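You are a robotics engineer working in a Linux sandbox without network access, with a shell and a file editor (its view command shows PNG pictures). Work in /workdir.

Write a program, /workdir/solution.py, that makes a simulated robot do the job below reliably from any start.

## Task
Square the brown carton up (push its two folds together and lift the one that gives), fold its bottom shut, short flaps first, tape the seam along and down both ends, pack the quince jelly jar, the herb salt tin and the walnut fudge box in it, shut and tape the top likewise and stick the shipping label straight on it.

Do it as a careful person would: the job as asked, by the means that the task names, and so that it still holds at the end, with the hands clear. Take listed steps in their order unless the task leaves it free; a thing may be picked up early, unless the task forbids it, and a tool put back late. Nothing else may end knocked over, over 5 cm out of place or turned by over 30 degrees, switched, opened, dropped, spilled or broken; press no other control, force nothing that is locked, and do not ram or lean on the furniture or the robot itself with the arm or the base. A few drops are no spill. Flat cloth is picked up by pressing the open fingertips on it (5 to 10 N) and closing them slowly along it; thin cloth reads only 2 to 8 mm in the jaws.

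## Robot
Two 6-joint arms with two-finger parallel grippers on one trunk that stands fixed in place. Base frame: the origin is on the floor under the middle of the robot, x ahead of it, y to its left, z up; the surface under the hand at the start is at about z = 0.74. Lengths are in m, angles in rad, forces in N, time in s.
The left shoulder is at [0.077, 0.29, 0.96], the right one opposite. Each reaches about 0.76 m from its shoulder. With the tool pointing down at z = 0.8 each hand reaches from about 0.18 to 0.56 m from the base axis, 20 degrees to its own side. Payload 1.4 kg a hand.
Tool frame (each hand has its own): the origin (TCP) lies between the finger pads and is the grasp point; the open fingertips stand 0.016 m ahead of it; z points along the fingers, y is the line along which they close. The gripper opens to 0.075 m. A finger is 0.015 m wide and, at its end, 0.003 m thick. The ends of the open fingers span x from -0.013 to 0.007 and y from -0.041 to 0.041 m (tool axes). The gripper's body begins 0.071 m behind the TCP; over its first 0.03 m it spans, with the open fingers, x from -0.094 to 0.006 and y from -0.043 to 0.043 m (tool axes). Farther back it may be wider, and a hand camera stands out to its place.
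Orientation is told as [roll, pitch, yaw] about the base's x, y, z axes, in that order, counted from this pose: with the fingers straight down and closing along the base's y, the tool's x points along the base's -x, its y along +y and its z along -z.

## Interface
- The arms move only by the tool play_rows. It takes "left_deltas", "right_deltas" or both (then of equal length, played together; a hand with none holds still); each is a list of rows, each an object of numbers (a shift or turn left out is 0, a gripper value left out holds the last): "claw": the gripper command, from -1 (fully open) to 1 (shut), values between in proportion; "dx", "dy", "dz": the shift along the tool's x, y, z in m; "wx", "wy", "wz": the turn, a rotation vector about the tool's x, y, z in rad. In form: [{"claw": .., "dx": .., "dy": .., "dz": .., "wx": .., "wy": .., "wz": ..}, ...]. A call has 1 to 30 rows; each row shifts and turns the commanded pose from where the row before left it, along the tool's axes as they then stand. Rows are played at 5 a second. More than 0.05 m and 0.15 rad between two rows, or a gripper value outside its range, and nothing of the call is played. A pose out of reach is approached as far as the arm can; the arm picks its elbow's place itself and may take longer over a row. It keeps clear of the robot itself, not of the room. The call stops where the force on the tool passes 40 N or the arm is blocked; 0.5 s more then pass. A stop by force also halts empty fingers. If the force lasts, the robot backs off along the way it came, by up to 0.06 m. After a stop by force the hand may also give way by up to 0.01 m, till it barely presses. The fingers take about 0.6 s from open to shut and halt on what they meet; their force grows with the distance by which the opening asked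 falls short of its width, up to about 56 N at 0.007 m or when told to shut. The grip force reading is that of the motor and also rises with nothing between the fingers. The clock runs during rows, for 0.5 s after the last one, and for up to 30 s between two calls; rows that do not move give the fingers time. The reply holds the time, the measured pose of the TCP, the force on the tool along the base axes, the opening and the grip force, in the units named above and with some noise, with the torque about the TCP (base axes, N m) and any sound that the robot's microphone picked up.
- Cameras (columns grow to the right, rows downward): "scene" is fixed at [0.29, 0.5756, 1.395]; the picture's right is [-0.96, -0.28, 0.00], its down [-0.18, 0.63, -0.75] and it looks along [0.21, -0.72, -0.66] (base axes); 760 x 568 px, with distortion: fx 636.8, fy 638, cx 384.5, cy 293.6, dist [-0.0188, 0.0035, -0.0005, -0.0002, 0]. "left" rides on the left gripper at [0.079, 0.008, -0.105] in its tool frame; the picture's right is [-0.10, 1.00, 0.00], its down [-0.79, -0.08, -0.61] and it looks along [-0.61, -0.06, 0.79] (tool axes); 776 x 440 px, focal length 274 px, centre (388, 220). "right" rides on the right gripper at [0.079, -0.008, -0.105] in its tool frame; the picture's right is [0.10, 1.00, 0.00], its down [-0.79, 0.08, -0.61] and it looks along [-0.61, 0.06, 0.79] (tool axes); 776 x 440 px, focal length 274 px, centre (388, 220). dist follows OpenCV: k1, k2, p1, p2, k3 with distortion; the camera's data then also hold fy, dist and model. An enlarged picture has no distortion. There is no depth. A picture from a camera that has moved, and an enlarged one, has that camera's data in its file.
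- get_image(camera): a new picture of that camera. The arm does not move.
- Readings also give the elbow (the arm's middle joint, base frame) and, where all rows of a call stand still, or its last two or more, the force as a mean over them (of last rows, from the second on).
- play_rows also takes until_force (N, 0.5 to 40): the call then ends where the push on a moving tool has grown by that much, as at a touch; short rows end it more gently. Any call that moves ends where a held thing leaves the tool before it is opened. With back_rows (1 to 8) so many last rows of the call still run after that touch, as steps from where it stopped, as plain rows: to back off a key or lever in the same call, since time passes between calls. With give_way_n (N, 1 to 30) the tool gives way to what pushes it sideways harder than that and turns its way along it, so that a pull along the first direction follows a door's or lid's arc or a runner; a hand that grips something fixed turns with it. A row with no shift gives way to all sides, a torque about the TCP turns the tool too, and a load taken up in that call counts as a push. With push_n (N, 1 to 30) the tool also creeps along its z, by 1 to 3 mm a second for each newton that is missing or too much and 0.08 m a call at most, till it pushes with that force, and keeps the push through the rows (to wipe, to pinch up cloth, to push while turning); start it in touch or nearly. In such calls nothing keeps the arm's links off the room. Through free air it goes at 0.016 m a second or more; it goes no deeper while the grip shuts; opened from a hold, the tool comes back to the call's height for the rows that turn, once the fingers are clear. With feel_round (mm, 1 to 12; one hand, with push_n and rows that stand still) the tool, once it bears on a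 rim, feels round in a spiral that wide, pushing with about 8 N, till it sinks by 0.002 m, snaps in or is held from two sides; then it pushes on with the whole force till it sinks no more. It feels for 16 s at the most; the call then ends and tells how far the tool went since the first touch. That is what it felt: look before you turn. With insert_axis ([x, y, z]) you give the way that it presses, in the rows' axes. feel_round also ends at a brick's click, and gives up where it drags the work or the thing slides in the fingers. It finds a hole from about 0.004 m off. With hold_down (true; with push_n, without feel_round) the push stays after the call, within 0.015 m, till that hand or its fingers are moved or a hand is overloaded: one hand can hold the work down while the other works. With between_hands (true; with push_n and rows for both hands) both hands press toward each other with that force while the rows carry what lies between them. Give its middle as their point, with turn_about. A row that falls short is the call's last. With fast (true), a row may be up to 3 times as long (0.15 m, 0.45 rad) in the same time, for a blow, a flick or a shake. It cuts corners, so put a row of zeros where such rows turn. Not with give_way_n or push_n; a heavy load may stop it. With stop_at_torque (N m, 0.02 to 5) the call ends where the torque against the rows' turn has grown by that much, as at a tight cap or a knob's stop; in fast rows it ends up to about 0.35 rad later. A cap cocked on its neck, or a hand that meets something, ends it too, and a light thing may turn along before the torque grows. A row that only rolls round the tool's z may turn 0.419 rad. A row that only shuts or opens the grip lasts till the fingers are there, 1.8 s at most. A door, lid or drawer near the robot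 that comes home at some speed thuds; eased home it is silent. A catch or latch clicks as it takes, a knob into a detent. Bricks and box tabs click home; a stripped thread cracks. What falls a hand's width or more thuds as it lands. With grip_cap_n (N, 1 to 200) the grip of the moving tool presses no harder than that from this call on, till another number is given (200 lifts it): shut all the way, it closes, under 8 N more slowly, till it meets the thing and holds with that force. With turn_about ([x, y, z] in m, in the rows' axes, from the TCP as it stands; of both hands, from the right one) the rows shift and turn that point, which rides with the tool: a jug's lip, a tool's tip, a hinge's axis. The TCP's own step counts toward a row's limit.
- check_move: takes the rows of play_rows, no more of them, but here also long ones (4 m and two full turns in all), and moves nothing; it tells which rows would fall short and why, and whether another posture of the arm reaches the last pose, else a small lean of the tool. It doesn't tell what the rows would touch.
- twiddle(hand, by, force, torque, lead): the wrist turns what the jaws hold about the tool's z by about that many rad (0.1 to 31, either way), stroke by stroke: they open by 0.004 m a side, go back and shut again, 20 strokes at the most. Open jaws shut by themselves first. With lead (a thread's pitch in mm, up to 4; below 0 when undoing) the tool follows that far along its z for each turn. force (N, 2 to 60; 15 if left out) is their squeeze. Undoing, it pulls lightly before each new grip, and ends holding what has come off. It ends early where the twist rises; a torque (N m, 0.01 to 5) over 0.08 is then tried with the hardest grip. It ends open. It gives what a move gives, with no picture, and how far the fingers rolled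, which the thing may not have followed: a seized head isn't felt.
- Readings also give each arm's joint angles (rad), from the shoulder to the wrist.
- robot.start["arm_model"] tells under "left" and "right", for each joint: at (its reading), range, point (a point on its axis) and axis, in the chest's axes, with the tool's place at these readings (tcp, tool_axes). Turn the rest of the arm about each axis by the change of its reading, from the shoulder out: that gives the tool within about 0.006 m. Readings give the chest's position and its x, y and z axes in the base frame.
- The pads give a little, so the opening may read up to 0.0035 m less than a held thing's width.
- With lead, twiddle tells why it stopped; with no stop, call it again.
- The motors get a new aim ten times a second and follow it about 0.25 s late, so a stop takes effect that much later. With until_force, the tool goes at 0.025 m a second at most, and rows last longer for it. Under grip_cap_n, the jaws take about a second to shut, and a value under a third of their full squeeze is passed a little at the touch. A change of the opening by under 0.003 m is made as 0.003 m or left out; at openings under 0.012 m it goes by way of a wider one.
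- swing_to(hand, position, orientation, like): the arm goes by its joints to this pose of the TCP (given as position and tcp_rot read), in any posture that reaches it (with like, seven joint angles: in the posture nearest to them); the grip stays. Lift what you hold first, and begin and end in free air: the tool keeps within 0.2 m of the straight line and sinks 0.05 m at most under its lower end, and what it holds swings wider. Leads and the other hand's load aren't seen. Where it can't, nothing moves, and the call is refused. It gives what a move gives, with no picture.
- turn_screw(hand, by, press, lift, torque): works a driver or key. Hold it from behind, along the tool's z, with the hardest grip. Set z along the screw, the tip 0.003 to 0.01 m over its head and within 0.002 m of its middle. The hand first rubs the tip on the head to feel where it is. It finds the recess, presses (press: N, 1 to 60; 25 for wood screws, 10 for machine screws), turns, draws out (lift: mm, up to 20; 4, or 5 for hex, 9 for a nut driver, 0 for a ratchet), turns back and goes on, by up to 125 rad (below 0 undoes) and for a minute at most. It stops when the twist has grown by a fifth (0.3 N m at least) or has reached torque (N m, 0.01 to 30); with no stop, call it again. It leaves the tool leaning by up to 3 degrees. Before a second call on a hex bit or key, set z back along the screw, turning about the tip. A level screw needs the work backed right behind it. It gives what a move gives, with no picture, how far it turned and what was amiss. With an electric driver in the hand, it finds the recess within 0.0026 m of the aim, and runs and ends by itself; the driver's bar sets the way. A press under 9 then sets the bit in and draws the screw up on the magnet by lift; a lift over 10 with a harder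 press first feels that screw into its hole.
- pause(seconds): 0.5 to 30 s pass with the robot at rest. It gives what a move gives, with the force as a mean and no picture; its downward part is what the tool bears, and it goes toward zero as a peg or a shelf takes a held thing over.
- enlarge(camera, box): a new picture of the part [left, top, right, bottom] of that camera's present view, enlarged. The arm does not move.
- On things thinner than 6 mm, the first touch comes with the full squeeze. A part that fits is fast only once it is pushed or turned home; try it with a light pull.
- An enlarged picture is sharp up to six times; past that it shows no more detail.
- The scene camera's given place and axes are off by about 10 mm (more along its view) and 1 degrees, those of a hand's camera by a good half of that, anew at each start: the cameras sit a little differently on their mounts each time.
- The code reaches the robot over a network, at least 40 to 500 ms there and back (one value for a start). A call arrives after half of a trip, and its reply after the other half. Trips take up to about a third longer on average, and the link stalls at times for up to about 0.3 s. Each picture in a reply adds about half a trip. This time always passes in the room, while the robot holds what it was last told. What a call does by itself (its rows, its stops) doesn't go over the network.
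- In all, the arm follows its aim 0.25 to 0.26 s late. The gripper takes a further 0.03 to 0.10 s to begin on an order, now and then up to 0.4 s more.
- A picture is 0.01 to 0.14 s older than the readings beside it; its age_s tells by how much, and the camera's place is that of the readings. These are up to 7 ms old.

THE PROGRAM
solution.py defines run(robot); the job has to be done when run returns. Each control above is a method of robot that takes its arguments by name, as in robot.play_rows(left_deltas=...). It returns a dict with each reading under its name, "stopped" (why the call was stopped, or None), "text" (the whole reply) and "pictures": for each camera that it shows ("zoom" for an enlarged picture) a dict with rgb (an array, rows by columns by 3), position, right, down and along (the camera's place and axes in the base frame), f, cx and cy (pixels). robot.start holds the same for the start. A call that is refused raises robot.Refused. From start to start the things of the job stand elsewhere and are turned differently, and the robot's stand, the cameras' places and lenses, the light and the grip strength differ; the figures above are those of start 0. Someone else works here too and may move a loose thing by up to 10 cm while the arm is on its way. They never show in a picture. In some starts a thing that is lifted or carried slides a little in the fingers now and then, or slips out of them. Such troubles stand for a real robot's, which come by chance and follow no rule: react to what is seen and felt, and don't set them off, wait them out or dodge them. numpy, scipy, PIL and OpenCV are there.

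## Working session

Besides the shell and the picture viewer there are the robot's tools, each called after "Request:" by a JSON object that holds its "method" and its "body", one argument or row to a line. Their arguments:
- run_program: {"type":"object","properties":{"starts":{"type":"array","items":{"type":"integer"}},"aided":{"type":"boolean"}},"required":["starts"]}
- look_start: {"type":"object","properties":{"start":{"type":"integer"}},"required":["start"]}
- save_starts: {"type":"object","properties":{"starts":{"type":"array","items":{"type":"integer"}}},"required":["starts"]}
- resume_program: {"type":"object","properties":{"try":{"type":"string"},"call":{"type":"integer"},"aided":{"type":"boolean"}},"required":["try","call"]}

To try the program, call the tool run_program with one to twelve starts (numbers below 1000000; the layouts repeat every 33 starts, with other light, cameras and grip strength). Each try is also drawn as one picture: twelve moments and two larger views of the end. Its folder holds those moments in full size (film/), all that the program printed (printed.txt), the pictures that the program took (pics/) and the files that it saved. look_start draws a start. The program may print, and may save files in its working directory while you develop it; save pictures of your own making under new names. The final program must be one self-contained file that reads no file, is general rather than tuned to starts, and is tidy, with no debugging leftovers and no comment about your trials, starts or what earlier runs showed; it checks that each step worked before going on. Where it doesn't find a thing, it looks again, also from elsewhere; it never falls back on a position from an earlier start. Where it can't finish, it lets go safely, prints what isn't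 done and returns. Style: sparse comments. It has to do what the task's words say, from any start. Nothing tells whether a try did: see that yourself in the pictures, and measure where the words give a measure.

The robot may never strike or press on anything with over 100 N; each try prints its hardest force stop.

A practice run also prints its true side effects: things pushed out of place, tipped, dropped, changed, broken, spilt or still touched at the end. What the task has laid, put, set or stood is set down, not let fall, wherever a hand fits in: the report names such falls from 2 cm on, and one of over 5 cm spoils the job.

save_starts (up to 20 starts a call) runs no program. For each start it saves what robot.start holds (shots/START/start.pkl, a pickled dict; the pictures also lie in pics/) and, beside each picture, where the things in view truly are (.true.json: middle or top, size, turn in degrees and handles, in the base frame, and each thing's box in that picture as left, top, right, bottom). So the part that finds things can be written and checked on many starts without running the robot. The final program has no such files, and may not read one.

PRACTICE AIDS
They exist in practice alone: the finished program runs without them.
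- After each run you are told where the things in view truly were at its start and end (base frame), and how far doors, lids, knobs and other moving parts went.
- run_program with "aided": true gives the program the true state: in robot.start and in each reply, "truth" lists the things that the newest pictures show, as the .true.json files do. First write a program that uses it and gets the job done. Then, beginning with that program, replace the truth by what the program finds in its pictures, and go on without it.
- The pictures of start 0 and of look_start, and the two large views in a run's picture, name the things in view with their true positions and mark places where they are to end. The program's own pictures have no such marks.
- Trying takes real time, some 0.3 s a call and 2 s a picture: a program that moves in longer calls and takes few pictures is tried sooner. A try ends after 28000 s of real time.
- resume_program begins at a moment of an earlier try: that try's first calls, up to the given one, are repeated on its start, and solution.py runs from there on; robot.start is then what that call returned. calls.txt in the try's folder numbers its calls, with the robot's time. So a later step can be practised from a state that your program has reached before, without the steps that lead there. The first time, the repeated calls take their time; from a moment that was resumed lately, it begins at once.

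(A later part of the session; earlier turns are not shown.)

```bash
cd /workdir && diff -r src tmp/src_bak14 && echo same; cat src/c_rig.py && cat src/g_seeing.py
```

```text
same
# ---------------------------------------------------------------- moving

FRICTION = np.array([.006, .005, .007, .01, .012, .012])
BEARING = np.array([1, 2.7, 2.2, 1, 1, 1])
PLAY = np.array([.003, .0025, .0015, .0015, .002, .002])
FLEX, HAND_WEIGHT, HAND_CENTRE = 0.1, 12.0, np.array([-.035, 0, -.1])


def timed(poses, step, turn):
    """Poses along a path, one a row, with a gentle start and end."""
    ends = np.r_[0, np.cumsum([max(d / step, a / turn, 1e-6) for d, a in map(gap, poses, poses[1:])])]
    for n in range(1, 999):
        k = np.arange(n)
        speed = np.minimum(1, np.minimum((k + 1) / 2, (n - k) ** 1.5 / 8))
        if speed.sum() >= ends[-1] or (n >= 3 and ends[-1] < 0.3):
            break
    places = np.interp(np.cumsum(speed) / speed.sum() * ends[-1], ends, np.arange(len(ends)))
    pieces = np.minimum(places.astype(int), len(poses) - 2)
    return [between(poses[i], poses[i + 1], t - i) for i, t in zip(pieces, places)]


class Arm(Limb):
    """One arm: turns wanted true poses and pushes into rows, allowing for offsets, friction and give."""

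    def __init__(self, hand, reading):
        super().__init__(hand)
        self.point, self.mount, self.lag = TIP, np.eye(4), np.zeros(6)
        self.note(reading)
        self.carry()
        self.jaws = self.width
        self.lens = inv(self.read) @ camera_pose(reading['pictures'][hand])
        self.sync()

    def note(self, reading):
        roll, pitch, yaw = reading[self.hand + '_tcp_rot']
        self.read = pose(rz(yaw) @ ry(pitch) @ rx(roll) @ DOWN, reading[self.hand + '_position'])
        self.width = reading[self.hand + '_width']

    def sync(self):
        self.trim, self.push = np.zeros(6), np.zeros(3)
        self.command, self.aim, self.doubt = self.read, self.now(), 1.0

    def state(self):
        return self.command, self.aim, self.lag, self.trim, self.push

    def restore(self, state):
        self.command, self.aim, self.lag, self.trim, self.push = state

    def realign(self):
        """After a free move, corrects the running sum of the rows by where the arm has come to rest."""
        if not self.weight:
            q = ik(self.hand, self.read)[0]
            self.command, self.doubt = between(self.command, fk(self.hand, q + self.drag(q)), self.doubt), 0.3

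    def carry(self, points=(), weight=0.0, centre=TIP, held=None):
        """Notes a load: its shape and weight, and in held its name and the tool's pose on it."""
        self.load, self.weight, self.centre, self.held = np.reshape(points, (-1, 3)), weight, centre, held
        self.held_width = self.width

    def lost_load(self):
        return self.held is not None and self.width < self.held_width - 0.012

    def points(self):
        return np.vstack([hand_points(self.jaws), self.load])

    def give(self, q, push):
        """How far the motors yield to the push and the load."""
        return leaning(self.hand, q, push, self.point) + leaning(self.hand, q, EZ * self.weight, self.centre) - 2 * q

    def own(self, q):
        return leaning(self.hand, q, EZ * HAND_WEIGHT, HAND_CENTRE) - q

    def slack(self, q, push):
        """How far the motors stand from the links."""
        return FLEX * (self.give(q, push) + self.own(q)) + self.lag * PLAY - self.offsets

    def drag(self, q):
        """How far friction and weight keep the motors from their command."""
        own = self.own(q)
        return self.lag * (FRICTION + 0.11 * np.abs(own * BEARING + self.give(q, self.push))) + 0.06 * own

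    def joints(self):
        q = ik(self.hand, self.read)[0]
        return q - self.slack(q, self.push)

    def now(self):
        return self.tool(self.joints())

    def asked(self, T, push):
        """The angles to ask for, so that the tool stands at T and pushes so."""
        q = self.angles(T)
        return q + self.give(q, push) + self.slack(q, push)

    def row(self, T):
        q = self.angles(T)
        step = q - self.angles(self.aim)
        self.aim = T
        self.lag = np.clip(self.lag + step / 0.002, -1, 1)
        self.trim = self.trim * np.exp(-np.abs(step) / 0.05)
        D = inv(self.command) @ fk(self.hand, self.asked(T, self.push) + self.drag(q) + self.trim)
        v = np.r_[D[:3, 3], logr(D[:3, :3])]
        v /= max(1, np.linalg.norm(v[:3]) / 0.0499, np.linalg.norm(v[3:]) / 0.1499)
        self.command = nudge(self.command, v)
        return dict(zip(('dx', 'dy', 'dz', 'wx', 'wy', 'wz'), map(float, v)))


class Rig:
    """Both arms, and the solids that they have to keep clear of."""

    def __init__(self, robot):
        self.robot = robot
        self.arms = {hand: Arm(hand, robot.start) for hand in HANDS}
        self.things, self.sounds = {}, []
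        self.scene, self.scene_fix = robot.start['pictures']['scene'], np.eye(4)

    def __getitem__(self, hand):
        return self.arms[hand]

    def call(self, name, **arguments):
        reply = getattr(self.robot, name)(**arguments)
        if 'left_position' in reply:
            for arm in self.arms.values():
                arm.note(reply)
        self.sounds += re.findall(r'\b(?:rip|snap)\b', reply['text'])
        return reply

    def solids(self, hand=None, without=(), **more):
        """All known solids; with a hand, those of the other arm too."""
        solids = dict(FIXTURES)
        for thing, parts in {**self.things, **more}.items():
            if thing not in without:
                solids.update({f'{thing} {name}': part for name, part in parts.items()})
        if hand:
            other = self[other_of(hand)]
            solids.update(arm_solids(other.hand, other.angles(other.aim), other.jaws, other.footing))
            solids.update(told(arm_solids(other.hand, ik(other.hand, other.command)[0], other.jaws)))
            if len(other.load):
                solids['load'] = box(other.aim, other.load.min(0), other.load.max(0))
        return solids

    def view(self, camera, around=None, margin=0.002):
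        """A new picture. That of the scene is enlarged to the part that holds the given points."""
        if camera == 'scene':
            size = np.array(self.scene['rgb'].shape[1::-1])
            middle, half = size / 2, size / 2
            if around is not None:
                Y = apply(inv(self.scene_fix @ camera_pose(self.scene)), around)
                pixels = Y[:, :2] / Y[:, 2:] * self.scene['f'] + [self.scene['cx'], self.scene['cy']]
                half = half * np.clip((np.ptp(pixels, axis=0) / size).max(), 0.25, 1)
                middle = np.clip((pixels.min(0) + pixels.max(0)) / 2, half, size - half)
            corners = [int(v) for v in np.r_[middle - half, middle + half]]
            data = self.call('enlarge', camera=camera, box=corners)['pictures']['zoom']
            T = self.scene_fix @ camera_pose(data)
        else:
            data, arm = self.call('get_image', camera=camera)['pictures'][camera], self[camera]
            arm.read = camera_pose(data) @ inv(arm.lens)
            T = arm.now() @ arm.mount @ arm.lens
        return View(camera, data, T, self.blockers(T[:3, 3], margin))

    def blockers(self, eye, margin=0.002):
        """The solids of the robot that may stand in a camera's way."""
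        solids = []
        for hand, arm in self.arms.items():
            body = arm_solids(hand, arm.joints(), arm.width, arm.footing, np.linspace(.016, -.06, 12))
            solids += grown(body, margin).values()
            if len(arm.load):
                solids.append(box(arm.now(), arm.load.min(0), arm.load.max(0)))
        return [solid for solid in solids if distance(solid, eye) > 0.012]

    def play(self, paths, jaws=None, pushes=None, late=False, **options):
        """Follows a pose a row with each hand, while its push goes over to the one given."""
        count = max(map(len, paths.values()))
        pushes = {hand: push if np.ndim(push) == 2 else np.linspace(self[hand].push, push, count + 1)[1:]
                  for hand, push in (pushes or {}).items()}
        for hand, path in paths.items():
            need(self[hand].solve(np.array(path))[1].min() > -0.02, f'the {hand} hand cannot reach')
        jaws = {hand: np.atleast_1d(widths) for hand, widths in (jaws or {}).items()}
        for hand, widths in jaws.items():
            self[hand].jaws = widths[-1]
        first = 0
        while first < count:
            rows, states = {hand + '_deltas': [] for hand in paths}, [{hand: self[hand].state() for hand in paths}]
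            for i in range(first, min(count, first + 30)):
                for hand, path in paths.items():
                    arm = self[hand]
                    if hand in pushes:
                        arm.push = pushes[hand][min(i, len(pushes[hand]) - 1)]
                    row = arm.row(path[min(i, len(path) - 1)])
                    if hand in jaws and (not late or i >= len(path) - 4):
                        row['claw'] = float(np.clip(1 - 2 * jaws[hand][min(i, len(jaws[hand]) - 1)] / OPEN, -1, 1))
                    rows[hand + '_deltas'].append(row)
                states.append({hand: self[hand].state() for hand in paths})
            reply = self.call('play_rows', **rows, **options)
            if reply['stopped']:
                first += self.stopped(reply['stopped'], states, jaws)
                count = max(count, first + 2)
            else:
                first += self.played(reply['text'], states)
            need(not any(arm.lost_load() for arm in self.arms.values()), 'a thing slipped out of the fingers')

    def played(self, text, states):
        """How many rows were played: one that falls short is the last, and it may only do so by a little."""
        shorts = re.findall(r'(\w+) hand out of reach.*?row (\d+).*?short by ([\d.]+) m and ([\d.]+) rad', text)
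        row = min((int(found[1]) for found in shorts), default=len(states) - 1)
        for hand, state in states[row].items():
            self[hand].restore(state)
        for hand, _, *short in shorts:
            arm, before, short = self[hand], states[row - 1][hand][0], np.array(short, float)
            missed = short @ [1, .1] / (np.dot(gap(arm.command, before), [1, .1]) + 1e-9)
            arm.command = between(arm.command, before, min(1, missed))
            if (short > [0.025, 0.14]).any():
                arm.aim = arm.now()
                raise Failed(f'the {hand} hand fell short')
        return row

    def stopped(self, reason, states, jaws):
        """The row to go on from, if all that stopped the call was that something touched by both fingers left them."""
        found = re.search(r'row (\d+) \((\w+) hand\): the held thing left', reason)
        if found and not any(self[hand].push.any() for hand in HANDS if hand not in states[0]):
            arm, row = self[found[2]], int(found[1])
            if not len(arm.load) and (arm.hand in jaws or arm.jaws > 0.001):
                for hand, state in states[row].items():
                    self[hand].restore((self[hand].read, *state[1:]))
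                return row
        for arm in self.arms.values():
            arm.sync()
        raise Failed(f'the arm was stopped ({reason})')

    def move(self, step=0.035, turn=0.11, jaws=None, pushes=None, **goals):
        """Straight moves through the given pose or poses of each hand."""
        paths = {hand: timed([self[hand].aim, *np.reshape(goal, (-1, 4, 4))], step, turn)
                 for hand, goal in goals.items()}
        self.play(paths, jaws, pushes)

    def together(self, goals, step=0.015, turn=0.09, jaws=None, pushes=None):
        """Like move, with the fingertips of both hands passing their poses at the same times."""
        ways = {hand: [T @ shift(TIP) for T in (self[hand].aim, *np.reshape(goal, (-1, 4, 4)))]
                for hand, goal in goals.items()}
        lengths = np.max([[max(d / step, a / turn) for d, a in map(gap, way, way[1:])] for way in ways.values()], 0)
        ends = np.r_[0, np.cumsum(lengths + 1e-6)]
        clock = [T[0, 3] for T in timed([np.eye(4), shift(EX * ends[-1])], 1, 1)]
        places = np.minimum(np.interp(clock, ends, np.arange(len(ends))), len(lengths) - 1e-9)
        self.play({hand: [between(way[int(t)], way[int(t) + 1], t % 1) @ shift(-TIP) for t in places]
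                   for hand, way in ways.items()}, jaws, pushes)

    def press(self, rows=4, **pushes):
        self.play({hand: [self[hand].aim] * rows for hand in pushes}, pushes=pushes)

    def grip(self, hand, width, rows=1, **options):
        self.play({hand: [self[hand].aim] * rows}, {hand: width}, **options)

    def path_to(self, hand, goal, jaws, solids):
        arm = self[hand]
        q, margin = arm.solve(goal)
        need(margin > 0, f'the {hand} hand cannot reach')
        points = np.vstack([arm.points(), hand_points(jaws)[:2 * len(FINGER)]])
        corners = route(arm, arm.angles(arm.aim), q, points, solids)
        need(corners, f'no free way for the {hand} hand')
        steps = [a + (b - a) * t for a, b in zip(corners, corners[1:]) for t in np.arange(12) / 12]
        return timed(list(arm.tool(np.array(steps + [q]))), 0.042, 0.13)

    def travel(self, jaws=None, without=(), **goals):
        """Takes the hands to their goals round all that is known, together where that is safe."""
        jaws = jaws or {}
        if len(goals) == 2:
            paths = {hand: self.path_to(hand, goal, jaws.get(hand, self[hand].jaws), self.solids(None, without))
                     for hand, goal in goals.items()}
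            if self.apart(paths):
                self.sweep(paths, jaws)
                return
        for hand, goal in goals.items():
            path = self.path_to(hand, goal, jaws.get(hand, self[hand].jaws), self.solids(hand, without))
            self.sweep({hand: path}, jaws)

    def sweep(self, paths, jaws):
        self.play(paths, {hand: jaws[hand] for hand in paths if hand in jaws}, dict.fromkeys(paths, 0 * EZ), late=True)
        for hand, path in paths.items():
            if len(path) > 4 and gap(self[hand].now(), self[hand].aim)[0] < 0.03:
                self[hand].realign()

    def apart(self, paths):
        arm = self['right']
        for i in range(max(map(len, paths.values()))):
            left, right = (paths[hand][min(i, len(paths[hand]) - 1)] for hand in HANDS)
            if arm.clearance(arm.angles(right)[None], arm.points(), self['left'].solids(left, OPEN))[0] < 0.025:
                return False
        return True

    def settle(self, *hands, tries=3, within=0.0022):
        """Takes out what friction has left of the way to the aim."""
        need(max(gap(self[h].now(), self[h].aim)[0] for h in hands) < 0.025, 'a hand is held up')
        for _ in range(tries):
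            off = [h for h in hands if (np.array(gap(self[h].now(), self[h].aim)) > [within, 0.015]).any()]
            for arm in map(self.arms.get, off):
                miss = arm.angles(arm.aim) - arm.joints()
                onward = np.sign(miss) * arm.lag > 0.9
                large = np.abs(miss) > np.where(onward, 0.003, 0.004)
                arm.trim = np.where(large, np.where(onward, arm.trim + 0.65 * miss, -0.3 * miss), arm.trim)
                arm.lag = np.where(large, np.sign(miss), arm.lag)
            if off:
                self.play({hand: [self[hand].aim] * 2 for hand in off})


def other_of(hand):
    return 'left' if hand == 'right' else 'right'
# ---------------------------------------------------------------- seeing the things

# Weights on a view's colours under which each kind of surface stands out from the table by about 1.
CARDBOARD, LIT_CARDBOARD = (1, 4.4, .6), (0, 1.5, 1.2)
PURPLE, GOLD, GREEN, RED, LIGHT = (0, -1.5, 0), (-.5, 1.5, 1), (-2.5, .3, 0), (1, -1, 0), (0, -.5, 1)
FLAT = rad(2)


def plate(T, lo, hi, z):
    return box(T, [*lo, z - 1e-4], [*hi, z])


def disc(T, radius, z):
    return cylinder(T, radius, z - 1e-4, z)


def flat_carton(x):
    panels = Carton(planar(*x), FLAT).panels()
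    return [([plate(T, lo[:2], hi[:2], lo[2]) for name, T, lo, hi in panels if np.ravel(name)[0] in ('left', 'back')],
             LIT_CARDBOARD)]


def appearance(name):
    """The model of a loose thing, by its x, y and yaw."""
    def model(x):
        T = planar(*x) @ LYING.get(name, np.eye(4))
        if name == 'box':
            return [(list(solids_of(name, T).values()), PURPLE)]
        if name in ('jar', 'lying jar'):
            lid, body = cylinder(T, .0228, .06, .075), cylinder(T, .026, .004, .054)
            return [([lid, body], (.3, 1, 1)), ([lid if name in LYING else disc(T, .0228, .074)], GOLD)]
        if name == 'lying tin':
            lid, body = cylinder(T, .0265, .047, .06), cylinder(T, .0255, 0, .047)
            return [([body], (-2, 0, .3)), ([lid, body], (-2, 0, 1))]
        if name == 'tin':
            return [([disc(T, .0265, .059)], (0, 0, 1.3)), ([cylinder(T, .0255, 0, .04)], GREEN)]
        if name == 'gun':
            handle = box(T, [-.149, -.027, .014], [-.026, -.007, .044])
            return [([handle, disc(T @ shift([.037, .008, 0]), .0365, .053)], RED)]
        return [([plate(T, -LABEL / 2, LABEL / 2, LABEL_HEIGHT)], LIGHT)]
    return model


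SYMMETRY = {'box': np.pi, 'jar': 0, 'tin': 0, 'gun': 2 * np.pi, 'label': np.pi, **dict.fromkeys(LYING, 2 * np.pi)}


def find(views, name, middle, radius):
    """Looks for a thing all over a disc. Returns its x, y and yaw, and the share of its outline that is there."""
    model, step = appearance(name), 0.008
    yaws = np.arange(0, SYMMETRY[name] + 1e-6, rad(8 if name == 'gun' else 15))
    x = scan(views, model, [(*middle, yaw) for yaw in yaws], radius, step)[0]
    return fit(views, model, x, (.02, .02, .2 if SYMMETRY[name] else 1e-6))[:2]


def find_flat(views):
    """The flat carton's x, y and yaw; the slots between its flaps tell which way round it lies."""
    def sheet(x):
        return [([plate(planar(*x), [-.177, -.125], [.177, .125], .01)], CARDBOARD)]

    def slot_darkness(x):
        P = np.stack(np.meshgrid(np.arange(.02, .06, .002), np.arange(.065, .11, .005), [.011]), -1)[:, :, 0]
        light = np.array([view.read(view.colour[..., 2], apply(planar(*x), P * [1, end, 1])).mean(0)
                          for view in views for end in ENDS.values()])
        return np.nansum(np.median(light, 1) - light.min(1))

    x, score = scan(views[::2], sheet, [(.45, -.17, yaw) for yaw in rad(np.arange(0, 180, 8))], 0.3, 0.016)
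    need(score > 0.3, 'the flat carton is not to be seen')
    x = fit(views, sheet, x, (.03, .03, .2), (.02, .012))[0]
    ways = [np.r_[x[:2] - rz(yaw)[:2, 0] * SHORT / 2, yaw] for yaw in (x[2], x[2] - np.pi)]
    return fit(views, flat_carton, max(ways, key=slot_darkness), (.03, .03, .2))[0]


def fit_carton(views, c, radius):
    """Fits the carton's place and folds. Returns it, the share of its outline that is there, and the error left."""
    middle, flat = c.middle(), c.angle == FLAT
    loose = [(name, end) for name in CREASE for end in ENDS if not flat and c.flaps.get((name, end)) != np.pi / 2]
    stiff = flat or len(loose) < 8
    spread = [.02, .02, .15, 1e-4 if flat else .02 if stiff else .15]
    spread += [.2 if end == 'bottom' else .06 for _, end in loose]

    def shaped(x):
        return c.but(planar(*x[:3], 0) @ shift(-middle * [1, 1, 0]) @ c.frame, c.angle + x[3] * (not flat),
                     {key: c.flaps.get(key, 0) + bend for key, bend in zip(loose, x[4:])})

    def model(x):
        s = shaped(x)
        if flat:
            return flat_carton([*s.frame[:2, 3], heading(s.frame[:3, 0])])
        return [(list(s.solids().values()), CARDBOARD)]

    x = np.r_[middle[:2], np.zeros(len(spread) - 2)]
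    if radius:
        for turns, reach, step in ((np.arange(-40, 41, 8), radius, .015), (np.arange(-8, 9, 4), .04, .008)):
            x = scan(views, model, [x + turn * np.eye(len(x))[2] for turn in rad(turns)], reach, step)[0]
    x, share, errors = fit(views, model, x, spread, (.02, .012, .008, .005, .004))
    return shaped(x), share, np.linalg.norm(errors[:4] * [1, 1, .1, .07])


def short_of_flap(view, C, tip):
    """How far the flat carton's upper flap begins beyond a fingertip, along the carton's y."""
    eye, tip = apply(inv(C), [view.eye, tip])
    level = eye + (tip - eye) * (eye[2] - 0.0095) / (eye[2] - tip[2])
    offsets = np.arange(-160, 141) / 4000
    P = apply(C, level + np.stack(np.meshgrid(np.arange(-.04, -.009, .002), offsets, [0]), -1)[:, :, 0])
    light, tan = (np.ma.masked_invalid(view.read(view.tinted(tint), P)).mean(1).filled(np.nan)
                  for tint in ((0, 0, 1), (0, 3, .5)))
    line = np.minimum(np.roll(light, 8), np.roll(light, -8)) - light
    score = line + np.roll(line, 30) + np.roll(tan, 18) - np.roll(tan, 42)
    return offsets[45 + np.nan_to_num(score[45:-10], nan=-9).argmax()]


def plan_view(views, things):
    """Cells on the table's plane, and how much lighter than the table each mostly looks (nan at known things)."""
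    cells = np.stack(np.meshgrid(np.arange(10, 90) / 100, np.arange(-100, 55) / 100, [TABLE]), -1)[:, :, 0]
    known = [solid for solids in things.values() for solid in solids.values()]
    away = np.min([distance(solid, cells + EZ * z) for solid in known for z in (.005, .03)], 0)
    beside = np.min([distance(solid, cells) for solid in things['carton'].values()], 0) < 0.06
    layers = []
    for camera in {view.camera for view in views}:
        light = np.array([np.where(pierces(known, view.eye, cells.reshape(-1, 3) - view.eye).reshape(away.shape),
                                   np.nan, view.read(view.tinted((0, 1, 1), 1.5), cells, 0))
                          for view in views if view.camera == camera])
        layers += list(light - np.nanmedian(light[:, beside & (away > 0.02)]))
    return cells, np.where(away > 0.025, np.ma.median(np.ma.masked_invalid(layers), 0).filled(np.nan), np.nan)


def map_table(views, things, middle):
    """A frame on the table's right front corner (x to the back), its width, and boxes round unknown things on it."""
    cells, light = plan_view(views, things)
    along, deep = np.meshgrid(np.arange(-100, 101) / 100, np.arange(-35, 36) / 100)

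    def turned(yaw):
        P = apply(planar(*middle, yaw), np.stack([deep, along, 0 * deep], -1))
        return map_coordinates(light, (P - cells[0, 0])[..., 1::-1].transpose(2, 0, 1) * 100, order=1, cval=np.nan)

    def edge(F):
        step = np.nansum(np.clip(F[:-2] - F[2:], -0.25, 0.25), 1)
        return step.max(), step.argmax() + 1

    yaw = max(rad(np.arange(-60, 60, 1.0)), key=lambda yaw: edge(turned(yaw)[:30, 50:150])[0])
    F = turned(yaw)
    front = edge(F[:30, 50:150])[1]
    right, left = (1 - edge(side[:70])[1] / 100 for side in (F[front:].T, F[front:].T[::-1]))
    table, others = planar(*middle, yaw) @ shift([deep[front, 0], -right, 0]), {}
    P = apply(inv(table), cells)
    on = (P[..., 0] > 0.03) & (P[..., 1] > 0.03) & (P[..., 1] < right + left - 0.03) & (cells[..., 0] > 0.2)
    odd = cv2.morphologyEx(np.uint8(on & ((light > 0.6) | (light < -0.45))), cv2.MORPH_OPEN, np.ones((5, 5)))
    count, patches = cv2.connectedComponents(odd)
    for k in range(1, count):
        lo, hi = P[patches == k].min(0), P[patches == k].max(0)
        others[k] = box(table, lo, hi + EZ * min((hi - lo).max() / 2, 0.2))
    return table, right + left, others
```

```bash
cd /workdir && cat src/b_arm.py && cat src/d_things.py && cat tmp/ed.py
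```

```text
# ---------------------------------------------------------------- the arms

LOW = np.array([-2.583, -1.536, 0.035, -1.536, 0.035, -2.059])
HIGH = np.array([3.019, 2.059, 3.054, 1.536, 3.107, 2.059])
STIFFNESS = np.array([80, 80, 80, 10, 10, 10.0])
UPPER, FORE, BEND, WRIST = 0.264, 0.2523, 0.2402, 0.0737
FLANGE = np.array([0.0442, 0.0, 0.1665])
DOWN = np.diag([-1.0, 1.0, -1.0])
TIP = np.array([0.003, 0.0, 0.016])
OPEN = 0.075
LINK_POINTS = (np.linspace(.55, 1, 4), [1], np.linspace(.16, 1, 6), [.5, 1], [1])


def base_of(hand):
    return np.array([0.06, -0.3 * SIDE[hand], 0.96])


def chain(hand, q):
    """Tool pose, points along the arm from the shoulder to the wrist's motor, and the elbow's two sides."""
    s = SIDE[hand]
    q = np.moveaxis(q, -1, 0)
    H = rz(s * q[0])
    shoulder = base_of(hand) + H[..., 0] * 0.02
    elbow = shoulder + (H @ ry(q[1]))[..., 2] * UPPER
    wrist = elbow + (H @ ry(q[1] + q[2] - BEND))[..., 2] * FORE
    F = H @ ry(q[1] + q[2] + q[3])
    end = wrist + F[..., 2] * WRIST
    R = F @ rx(s * (q[4] - np.pi / 2)) @ rz(s * q[5])
    forearm = elbow - (H @ ry(q[1] + q[2]))[..., 0] * FORE * np.sin(BEND)
    joints = (shoulder, elbow, forearm, wrist, end, end - F[..., 0] * 0.058)
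    return pose(R, end + R @ FLANGE), joints, (elbow - H[..., 1] * 0.028, elbow + H[..., 1] * 0.028)


def fk(hand, q):
    return chain(hand, q)[0]


def ik(hand, T):
    """Joint angles, and how far they stay from their limits."""
    s, R = SIDE[hand], T[..., :3, :3]
    d = T[..., :3, 3] - R @ FLANGE - base_of(hand)
    swing = np.arctan2(d[..., 1], d[..., 0])
    Q = rz(-swing) @ R
    yaw = np.arcsin(np.clip(-Q[..., 1, 2], -1, 1))
    pitch = wrap(np.arctan2(Q[..., 0, 2], Q[..., 2, 2]) - 2.3) + 2.3
    M = rx(-yaw) @ ry(-pitch) @ Q
    r = np.hypot(d[..., 0], d[..., 1]) - 0.02 - WRIST * np.sin(pitch)
    z = d[..., 2] - WRIST * np.cos(pitch)
    span = np.hypot(r, z)
    bend = np.arccos(np.clip((span ** 2 - UPPER ** 2 - FORE ** 2) / (2 * UPPER * FORE), -1, 1))
    lean = np.arctan2(r, z) - np.arctan2(FORE * np.sin(bend), UPPER + FORE * np.cos(bend))
    q = np.stack([s * swing, lean, bend + BEND, pitch - lean - bend - BEND, s * yaw + np.pi / 2,
                  s * np.arctan2(M[..., 1, 0], M[..., 0, 0])], -1)
    return q, np.minimum(np.minimum(q - LOW, HIGH - q).min(-1), (UPPER + FORE - span) * 10)


def levers(hand, q, point):
    """How a point of the tool moves with each joint."""
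    P = apply(fk(hand, q[..., None, :] + np.r_[np.zeros((1, 6)), np.eye(6)] * 1e-6), point)
    return (P[..., 1:, :] - P[..., :1, :]) / 1e-6


def leaning(hand, q, push, point=TIP):
    """The angles that have to be asked of the soft joints for a push at q."""
    return q + levers(hand, q, point) @ push / STIFFNESS


# Sections of a finger: z, least x and thickness.
SECTIONS = np.array([[.016, -.002, .003], [0, -.018, .005], [-.02, -.038, .012], [-.037, -.057, .02],
                     [-.052, -.093, .025], [-.066, -.093, .025]])


def finger_points():
    points = []
    for z in (.016, .008, 0, -.008, -.016, -.025, -.034, -.043, -.052, -.064):
        x, thick = (np.interp(-z, -SECTIONS[:, 0], SECTIONS[:, k]) for k in (1, 2))
        points += [[u, y, z] for u in np.linspace(x, .007, 2 + int((.007 - x) / .016)) for y in (0, thick)]
    return np.array(points)


FINGER = finger_points()
PALM = np.vstack([shell([-.095, -.042, -.086], [.007, .042, -.062], .018),
                  rings([-.044, 0], .029, np.arange(-.1, -.2, -.02), 10),
                  shell([.077, -.019, -.132], [.099, .019, -.11], .02),
                  [[x, 0, -.122] for x in np.arange(-.01, .08, .015)]])
SLAB = box(np.eye(4), [-.3, -.39, .8], [.163, .39, .896])
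# The robot refuses a commanded pose that meets its own body; solids called 'told' are held against that pose.
FIXTURES = {'table': box(np.eye(4), [.2, -1, .6], [1.2, 1, TABLE]), 'slab': SLAB, 'told slab': SLAB,
            **{f'told {hand} base': cylinder(shift(base_of(hand)), .065, -.07, .05) for hand in HANDS}}
REST = {'left': fk('left', np.array([.3, -.75, 1.8, 1.3, 1.57, -.3])),
        'right': fk('right', np.array([.15, -.6, 1.85, 1.3, 1.57, .3]))}


def hand_points(width):
    finger = FINGER + EY * width / 2
    return np.vstack([finger, finger * [1, -1, 1], PALM])


def palm_solids(T, face):
    return [box(T, [-.095, -.042, -.086], [.007, .042, face]), box(T, [-.015, -.019, -.132], [.099, .019, -.11]),
            cylinder(T @ shift([-.044, 0, 0]), .03, -.2, -.08)]


def arm_solids(hand, q, width, footing=np.eye(4), cuts=(.016, 0, -.02, -.052)):
    T, joints, elbow = chain(hand, q)
    T, joints, elbow = footing @ T, apply(footing, joints), apply(footing, elbow)
    solids = [rod(a, b, .042) for a, b in [*zip(joints, joints[1:]), elbow]] + palm_solids(T, cuts[-1])
    for z0, z1 in zip(cuts, cuts[1:]):
        x, thick = (np.interp(-max(z1, z0 - 0.017), -SECTIONS[:, 0], SECTIONS[:, k]) for k in (1, 2))
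        solids += [box(T, [x, s * width / 2, z0], [.007, s * (width / 2 + thick), z1]) for s in (-1, 1)]
    return {f'{hand} arm {k}': solid for k, solid in enumerate(solids)}


def told(solids):
    return {'told ' + name: solid for name, solid in solids.items()}


def orientations(count=6000):
    """Rotations spread evenly (a super-Fibonacci spiral)."""
    k = np.arange(count) + 0.5
    r, s = np.sqrt(k / count), np.sqrt(1 - k / count)
    a, b = 2 * np.pi * k / np.sqrt(2), 2 * np.pi * k / 1.533751168755204
    return Rotation.from_quat(np.c_[r * np.sin(a), r * np.cos(a), s * np.sin(b), s * np.cos(b)]).as_matrix()


ORIENTATIONS = orientations()
WOBBLES = np.random.default_rng(0).normal(size=(60, 3))


def variants(R, *turns, weight=0.3):
    """R turned about each of the given axes by up to so many degrees either way, and a cost for each."""
    options = np.reshape(R, (-1, 3, 3))
    cost = np.zeros(len(options))
    for axis, most in turns:
        angles = rad(np.linspace(-most, most, 1 + 2 * min(7, round(most / 6))))
        options = (rotv(angles[:, None] * unit(axis))[:, None] @ options).reshape(-1, 3, 3)
        cost = np.hypot(weight * angles[:, None] * (45 / most) ** 0.5, cost).ravel()
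    return options, cost


class Limb:
    """Plans for one arm. Its links stand off the motors' angles by the offsets, and its base by the footing."""

    def __init__(self, hand):
        self.hand = hand
        self.adjust(np.zeros(6), np.eye(4))

    def adjust(self, offsets, footing):
        self.offsets, self.footing = offsets, footing
        self.low, self.high = LOW + np.maximum(offsets, 0), HIGH + np.minimum(offsets, 0)

    def tool(self, q):
        return self.footing @ fk(self.hand, q)

    def solve(self, T):
        """The links' angles, and how far they and the motors stay from their limits."""
        q, margin = ik(self.hand, inv(self.footing) @ T)
        return q, np.minimum(margin, np.minimum(q - self.low, self.high - q).min(-1))

    def angles(self, T):
        return self.solve(T)[0]

    def within_reach(self, T, margin=0.12):
        """The pose, with the tool tipped away from the shoulder as far as the wrist needs it."""
        across = unit(np.cross(T[:3, 3] - base_of(self.hand), EZ))
        tipped = pose(rotv(rad(np.arange(0, 60, 2.0))[:, None] * across) @ T[:3, :3], T[:3, 3])
        return tipped[np.argmax(np.minimum(self.solve(tipped)[1], margin))]

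    def solids(self, T, width, push=0 * EZ):
        """The arm with its tool at T, as it stands and as it is told to."""
        q = self.angles(T)
        return {**arm_solids(self.hand, q, width, self.footing),
                **told(arm_solids(self.hand, leaning(self.hand, q, push) - self.offsets, width))}

    def clearance(self, q, points, solids, grace=0.0, most=0.03, lean=0.0):
        """Least distance of the arm and of the tool's points from the solids, for each row of q."""
        def away(q, footing, names, most):
            T, joints, elbow = chain(self.hand, q)
            links = [a + (b - a) * t for a, b, span in zip(joints, joints[1:], LINK_POINTS) for t in span]
            T, links, least = footing @ T, apply(footing, np.stack([*elbow, *links], 1)), np.full(len(q), most)
            middle = apply(T, points.mean(0))
            for name in names:
                if name != f'told {self.hand} base':
                    least = np.minimum(least, distance(solids[name], links).min(1) - .042)
                near = np.flatnonzero(distance(solids[name], middle) < radius + least)
                if len(near):
                    gaps = distance(solids[name], apply(T[near], points)) + grace
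                    least[near] = np.minimum(least[near], gaps.min(1))
            return least

        radius = np.linalg.norm(points - points.mean(0), axis=1).max()
        guarded = {name for name in solids if name.startswith('told')}
        refused = away(q + lean - self.offsets, np.eye(4), guarded, most)
        return np.minimum(away(q, self.footing, solids.keys() - guarded, most), (refused + .006) * most / (most + .006))

    def best_of(self, options, stages, points, cost=0.0, room=0.012, grace=0.0):
        """The best way to hold the tool, and its merit (1 at best).

        stages: (frame, solids[, push]); the tool stands at frame @ option in each.
        """
        q, margin = self.solve(np.array([stage[0] for stage in stages])[:, None] @ options)
        lean = np.zeros(q.shape)
        for k, stage in enumerate(stages):
            if len(stage) > 2:
                lean[k] = leaning(self.hand, q[k], stage[2]) - q[k]
                margin[k] = np.minimum(margin[k], self.solve(self.tool(q[k] + lean[k]))[1] + 0.15)
        reach = np.minimum(margin.min(0) / 0.3, 1)
        reach[np.abs(np.diff(q, axis=0)).max((0, 2), initial=0) > 2.5] = -1
        cost = np.broadcast_to(cost, reach.shape)
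        order = np.argsort(cost - reach)
        best = (-np.inf, 0, -9.0)
        for part in np.array_split(order, 1 + len(order) // 24):
            merit = reach[part].copy()
            for k, (_, solids, *_) in enumerate(stages):
                alive = np.flatnonzero((merit - cost[part] > best[0]) & (merit > 0))
                if len(alive):
                    free = self.clearance(q[k, part[alive]], points, solids, grace, room, lean[k, part[alive]])
                    merit[alive] = np.minimum(merit[alive], free / room)
            k = np.argmax(merit - cost[part])
            if merit[k] - cost[part[k]] > best[0]:
                best = (merit[k] - cost[part[k]], part[k], merit[k])
        return best[1], best[2]

    def select(self, what, options, stages, points, cost=0.0, room=0.012):
        k, merit = self.best_of(options, stages, points, cost, room)
        need(merit > 0.1, f'the {self.hand} hand finds no way to {what}')
        return k

    def choose(self, what, stages, cost):
        """The best way to touch the origins of the stages' frames with the shut fingertips."""
        points, options = hand_points(0), ORIENTATIONS
        grace = np.maximum(0, 0.02 - 0.4 * np.linalg.norm(points - TIP, axis=1))
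        for spread in (0.1, 0.04, None):
            options = options[cost(options) < 1]
            holds = pose(options, -options @ TIP)
            k, merit = self.best_of(holds, stages, points, cost(options), 0.02, grace)
            if spread:
                options = options[k] @ rotv(np.r_[np.zeros((1, 3)), WOBBLES * spread])
        need(merit > 0.1, f'the {self.hand} hand finds no way to {what}')
        return holds[k]


def route(arm, start, goal, points, solids, room=0.022):
    """Joint angles that lead from start to goal clear of the solids, or None."""
    ends = np.array([start, goal])
    tight = np.minimum(room, arm.clearance(ends, points, solids) - 0.002)

    def free(a, b):
        q = a + (b - a) * np.linspace(0, 1, 2 + int(np.abs((b - a) * [2, 2, 2, 1, 1, .5]).max() / .05))[1:, None]
        away = np.abs(q[:, None] - ends).max(-1)
        wanted = np.minimum(room, (tight + 0.04 * np.maximum(away - 0.1, 0)).min(1))
        return (arm.clearance(q, points, solids) >= wanted).all() and arm.tool(q)[:, 0, 3].min() > 0.17

    if free(start, goal):
        return [start, goal]
    random = np.random.default_rng(1)
    trees = [[start], [goal]]
    parents = [[None], [None]]

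    def grow(side, target, steps):
        k = int(np.argmin(np.linalg.norm(np.array(trees[side]) - target, axis=1)))
        for _ in range(steps):
            d = target - trees[side][k]
            step = trees[side][k] + d * min(1, 0.3 / max(np.linalg.norm(d), 1e-9))
            if not free(trees[side][k], step):
                break
            trees[side].append(step)
            parents[side].append(k)
            k = len(trees[side]) - 1
            if np.allclose(step, target):
                return k, True
        return k, False

    for turn in range(1500):
        side = turn % 2
        middle = start + (goal - start) * random.random() + [0, -.2, -.1, 0, 0, 0]
        target = np.clip(middle + random.normal(size=6) * min(.7, .25 + turn / 300), arm.low + .12, arm.high - .12)
        target[2] = max(target[2], BEND + 0.35)
        k = grow(side, target, 2)[0]
        j, met = grow(1 - side, trees[side][k], 20)
        if met:
            halves = []
            for tree, parent, i in zip(trees, parents, (j, k) if side else (k, j)):
                halves.append([])
                while i is not None:
                    halves[-1].append(tree[i])
                    i = parent[i]
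            path = halves[0][::-1] + halves[1][1:]
            for _ in range(2):
                short, i = [start], 0
                while i < len(path) - 1:
                    i = next((j for j in range(len(path) - 1, i + 1, -1) if free(path[i], path[j])), i + 1)
                    short.append(path[i])
                path = [a + (b - a) * t for a, b in zip(short, short[1:]) for t in (0, .3, .7)] + [goal]
            return short
    return None
# ---------------------------------------------------------------- the things

LONG, SHORT, CARD, FLAP = 0.21, 0.145, 0.0035, 0.0735
CREASE = {'front': 0.053, 'right': 0.049, 'back': 0.053, 'left': 0.049}
ENDS = {'bottom': -1, 'top': 1}
LID = 0.053 + CARD / 2
FRONT, BACK = ('front', 'bottom'), ('back', 'bottom')
SHORTS = (('right', 'bottom'), ('left', 'bottom'))


class Carton:
    """Frame: middle of the front wall's outside; x to the right wall, y to the top, z to the back wall."""

    def __init__(self, frame, angle, flaps=None):
        self.frame, self.angle, self.flaps = frame, angle, dict(flaps or {})

    def but(self, frame=None, angle=None, flaps=None):
        return Carton(self.frame if frame is None else frame, self.angle if angle is None else angle,
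                      {**self.flaps, **(flaps or {})})

    def wall(self, name):
        """Frame on the inside of a wall, at the fold where it begins (x along it, z inward), and its length."""
        turn, x, up, length = {'front': (0, -1, 0, LONG), 'right': (self.angle, 1, 0, SHORT),
                               'back': (np.pi, 1, 1, LONG), 'left': (np.pi + self.angle, -1, 1, SHORT)}[name]
        fold = np.array([x * LONG / 2, 0, CARD]) + up * SHORT * ry(-self.angle)[:, 0]
        return self.frame @ pose(ry(-turn), fold), length

    def flap(self, name, end, angle=None):
        """Frame in the middle of a flap's crease: y toward its free edge, z to its inner side."""
        W, length = self.wall(name)
        angle = self.flaps.get((name, end), 0) if angle is None else angle
        return W @ pose(rz(np.pi * (end == 'bottom')) @ rx(angle), [length / 2, ENDS[end] * CREASE[name], -CARD / 2])

    def panels(self):
        """Name, frame and two opposite corners of each piece of card."""
        for name, half in CREASE.items():
            W, length = self.wall(name)
            yield name, W, [0, -half, -CARD], [length, half, 0]
            for end in ENDS:
                yield (name, end), self.flap(name, end), [CARD - length / 2, 0, -CARD / 2], \
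                    [length / 2 - CARD, FLAP, CARD / 2]

    def solids(self, without=()):
        return {str(name): box(T, lo, hi) for name, T, lo, hi in self.panels() if name not in without}

    def points(self):
        return np.vstack([apply(T, shell(lo, [*hi[:2], lo[2]], 0.035)) for _, T, lo, hi in self.panels()])

    def resting(self):
        return self.but(raised(self.frame, TABLE - self.points()[:, 2].min()))

    def upright(self):
        """Whether it stands on a shut end."""
        return self.flaps.get(('front', 'top')) == np.pi / 2

    def middle(self):
        return apply(self.frame, EZ * CARD + SHORT / 2 * ry(-self.angle)[:, 0])

    def lid(self):
        """Frame on the shut 'bottom': x along the seam to the right wall, y to the back wall, z outward."""
        return pose(self.frame[:3, :3] @ rx(np.pi / 2), self.middle() - self.frame[:3, 1] * LID)

    def folded(self, front, back, short=None):
        """The same carton with its 'bottom' flaps folded by so many degrees."""
        shorts = {} if short is None else dict.fromkeys(SHORTS, rad(short))
        return self.but(flaps={FRONT: rad(front), BACK: rad(back), **shorts})


def standing(x, y, yaw, angle=np.pi / 2, upright=False):
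    """The carton on end. Its upper end is called 'bottom'; the lower one is shut once it is turned for packing."""
    c = Carton(pose(rz(yaw) @ rx(-np.pi / 2)), angle, {(name, 'top'): upright * np.pi / 2 for name in CREASE})
    return c.but(shift([x, y, TABLE + (LID if upright else CREASE['front'] + FLAP)] - c.middle()) @ c.frame)


GOODS = {'box': (.11, .05, .036), 'jar': (.054, .054, .075), 'tin': (.052, .052, .06)}
LYING = {f'lying {name}': pose(ry(np.pi / 2), [-GOODS[name][2] / 2, 0, GOODS[name][0] / 2]) for name in ('jar', 'tin')}
ROLLER = np.array([.1415, -.0505, .029])
LABEL, LABEL_HEIGHT = np.array([0.1, 0.064]), 0.075


def lies(T):
    return T[2, 2] < 0.5


def solids_of(name, T):
    """The solids of a loose thing that stands at T; those of the label are its stand's."""
    if name == 'gun':
        return {'roll': cylinder(T @ shift([.037, .0075, 0]), .0545, 0, .058),
                'roller': cylinder(T @ shift(ROLLER * [1, 1, 0]), .012, 0, .056),
                'blade': box(T, [.09, -.045, 0], [.135, -.022, .056]),
                'handle': box(T, [-.1535, -.028, .014], [-.03, -.006, .044])}
    if name == 'label':
        return {'post': box(T, [-.004, -.024, 0], [.07, .024, .074]),
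                'plate': box(T, [-.022, -.021, .068], [.065, .021, .074]),
                'foot': box(T, [-.0225, -.045, 0], [.0825, .045, .017])}
    x, y, z = GOODS[name]
    return {'': box(T, [-x / 2, -y / 2, 0], [x / 2, y / 2, z]) if name == 'box' else cylinder(T, x / 2, 0, z)}


def points_of(name):
    if name == 'gun':
        return np.vstack([rings([.037, .0075], .0545, (0, .029, .058), 16), rings(ROLLER, .012, (0, .029, .056), 8),
                          shell([-.1535, -.028, .014], [-.03, -.006, .044], .025)])
    x, y, z = GOODS[name]
    return shell([-x / 2, -y / 2, 0], [x / 2, y / 2, z], .02) if name == 'box' else rings([0, 0], x / 2, (0, z / 2, z))
def edit(f,*pairs):
    s=open(f).read()
    for a,b in pairs:
        assert s.count(a)==1,(f,a,s.count(a))
        s=s.replace(a,b)
    open(f,'w').write(s)
def cut(f,a,b,new):
    """replace from the start of a up to the start of b (b=None: end)"""
    s=open(f).read(); assert s.count(a)==1,(f,a,s.count(a)); i=s.index(a); j=len(s) if b is None else s.index(b,i+1)
    open(f,'w').write(s[:i]+new+s[j:])
```

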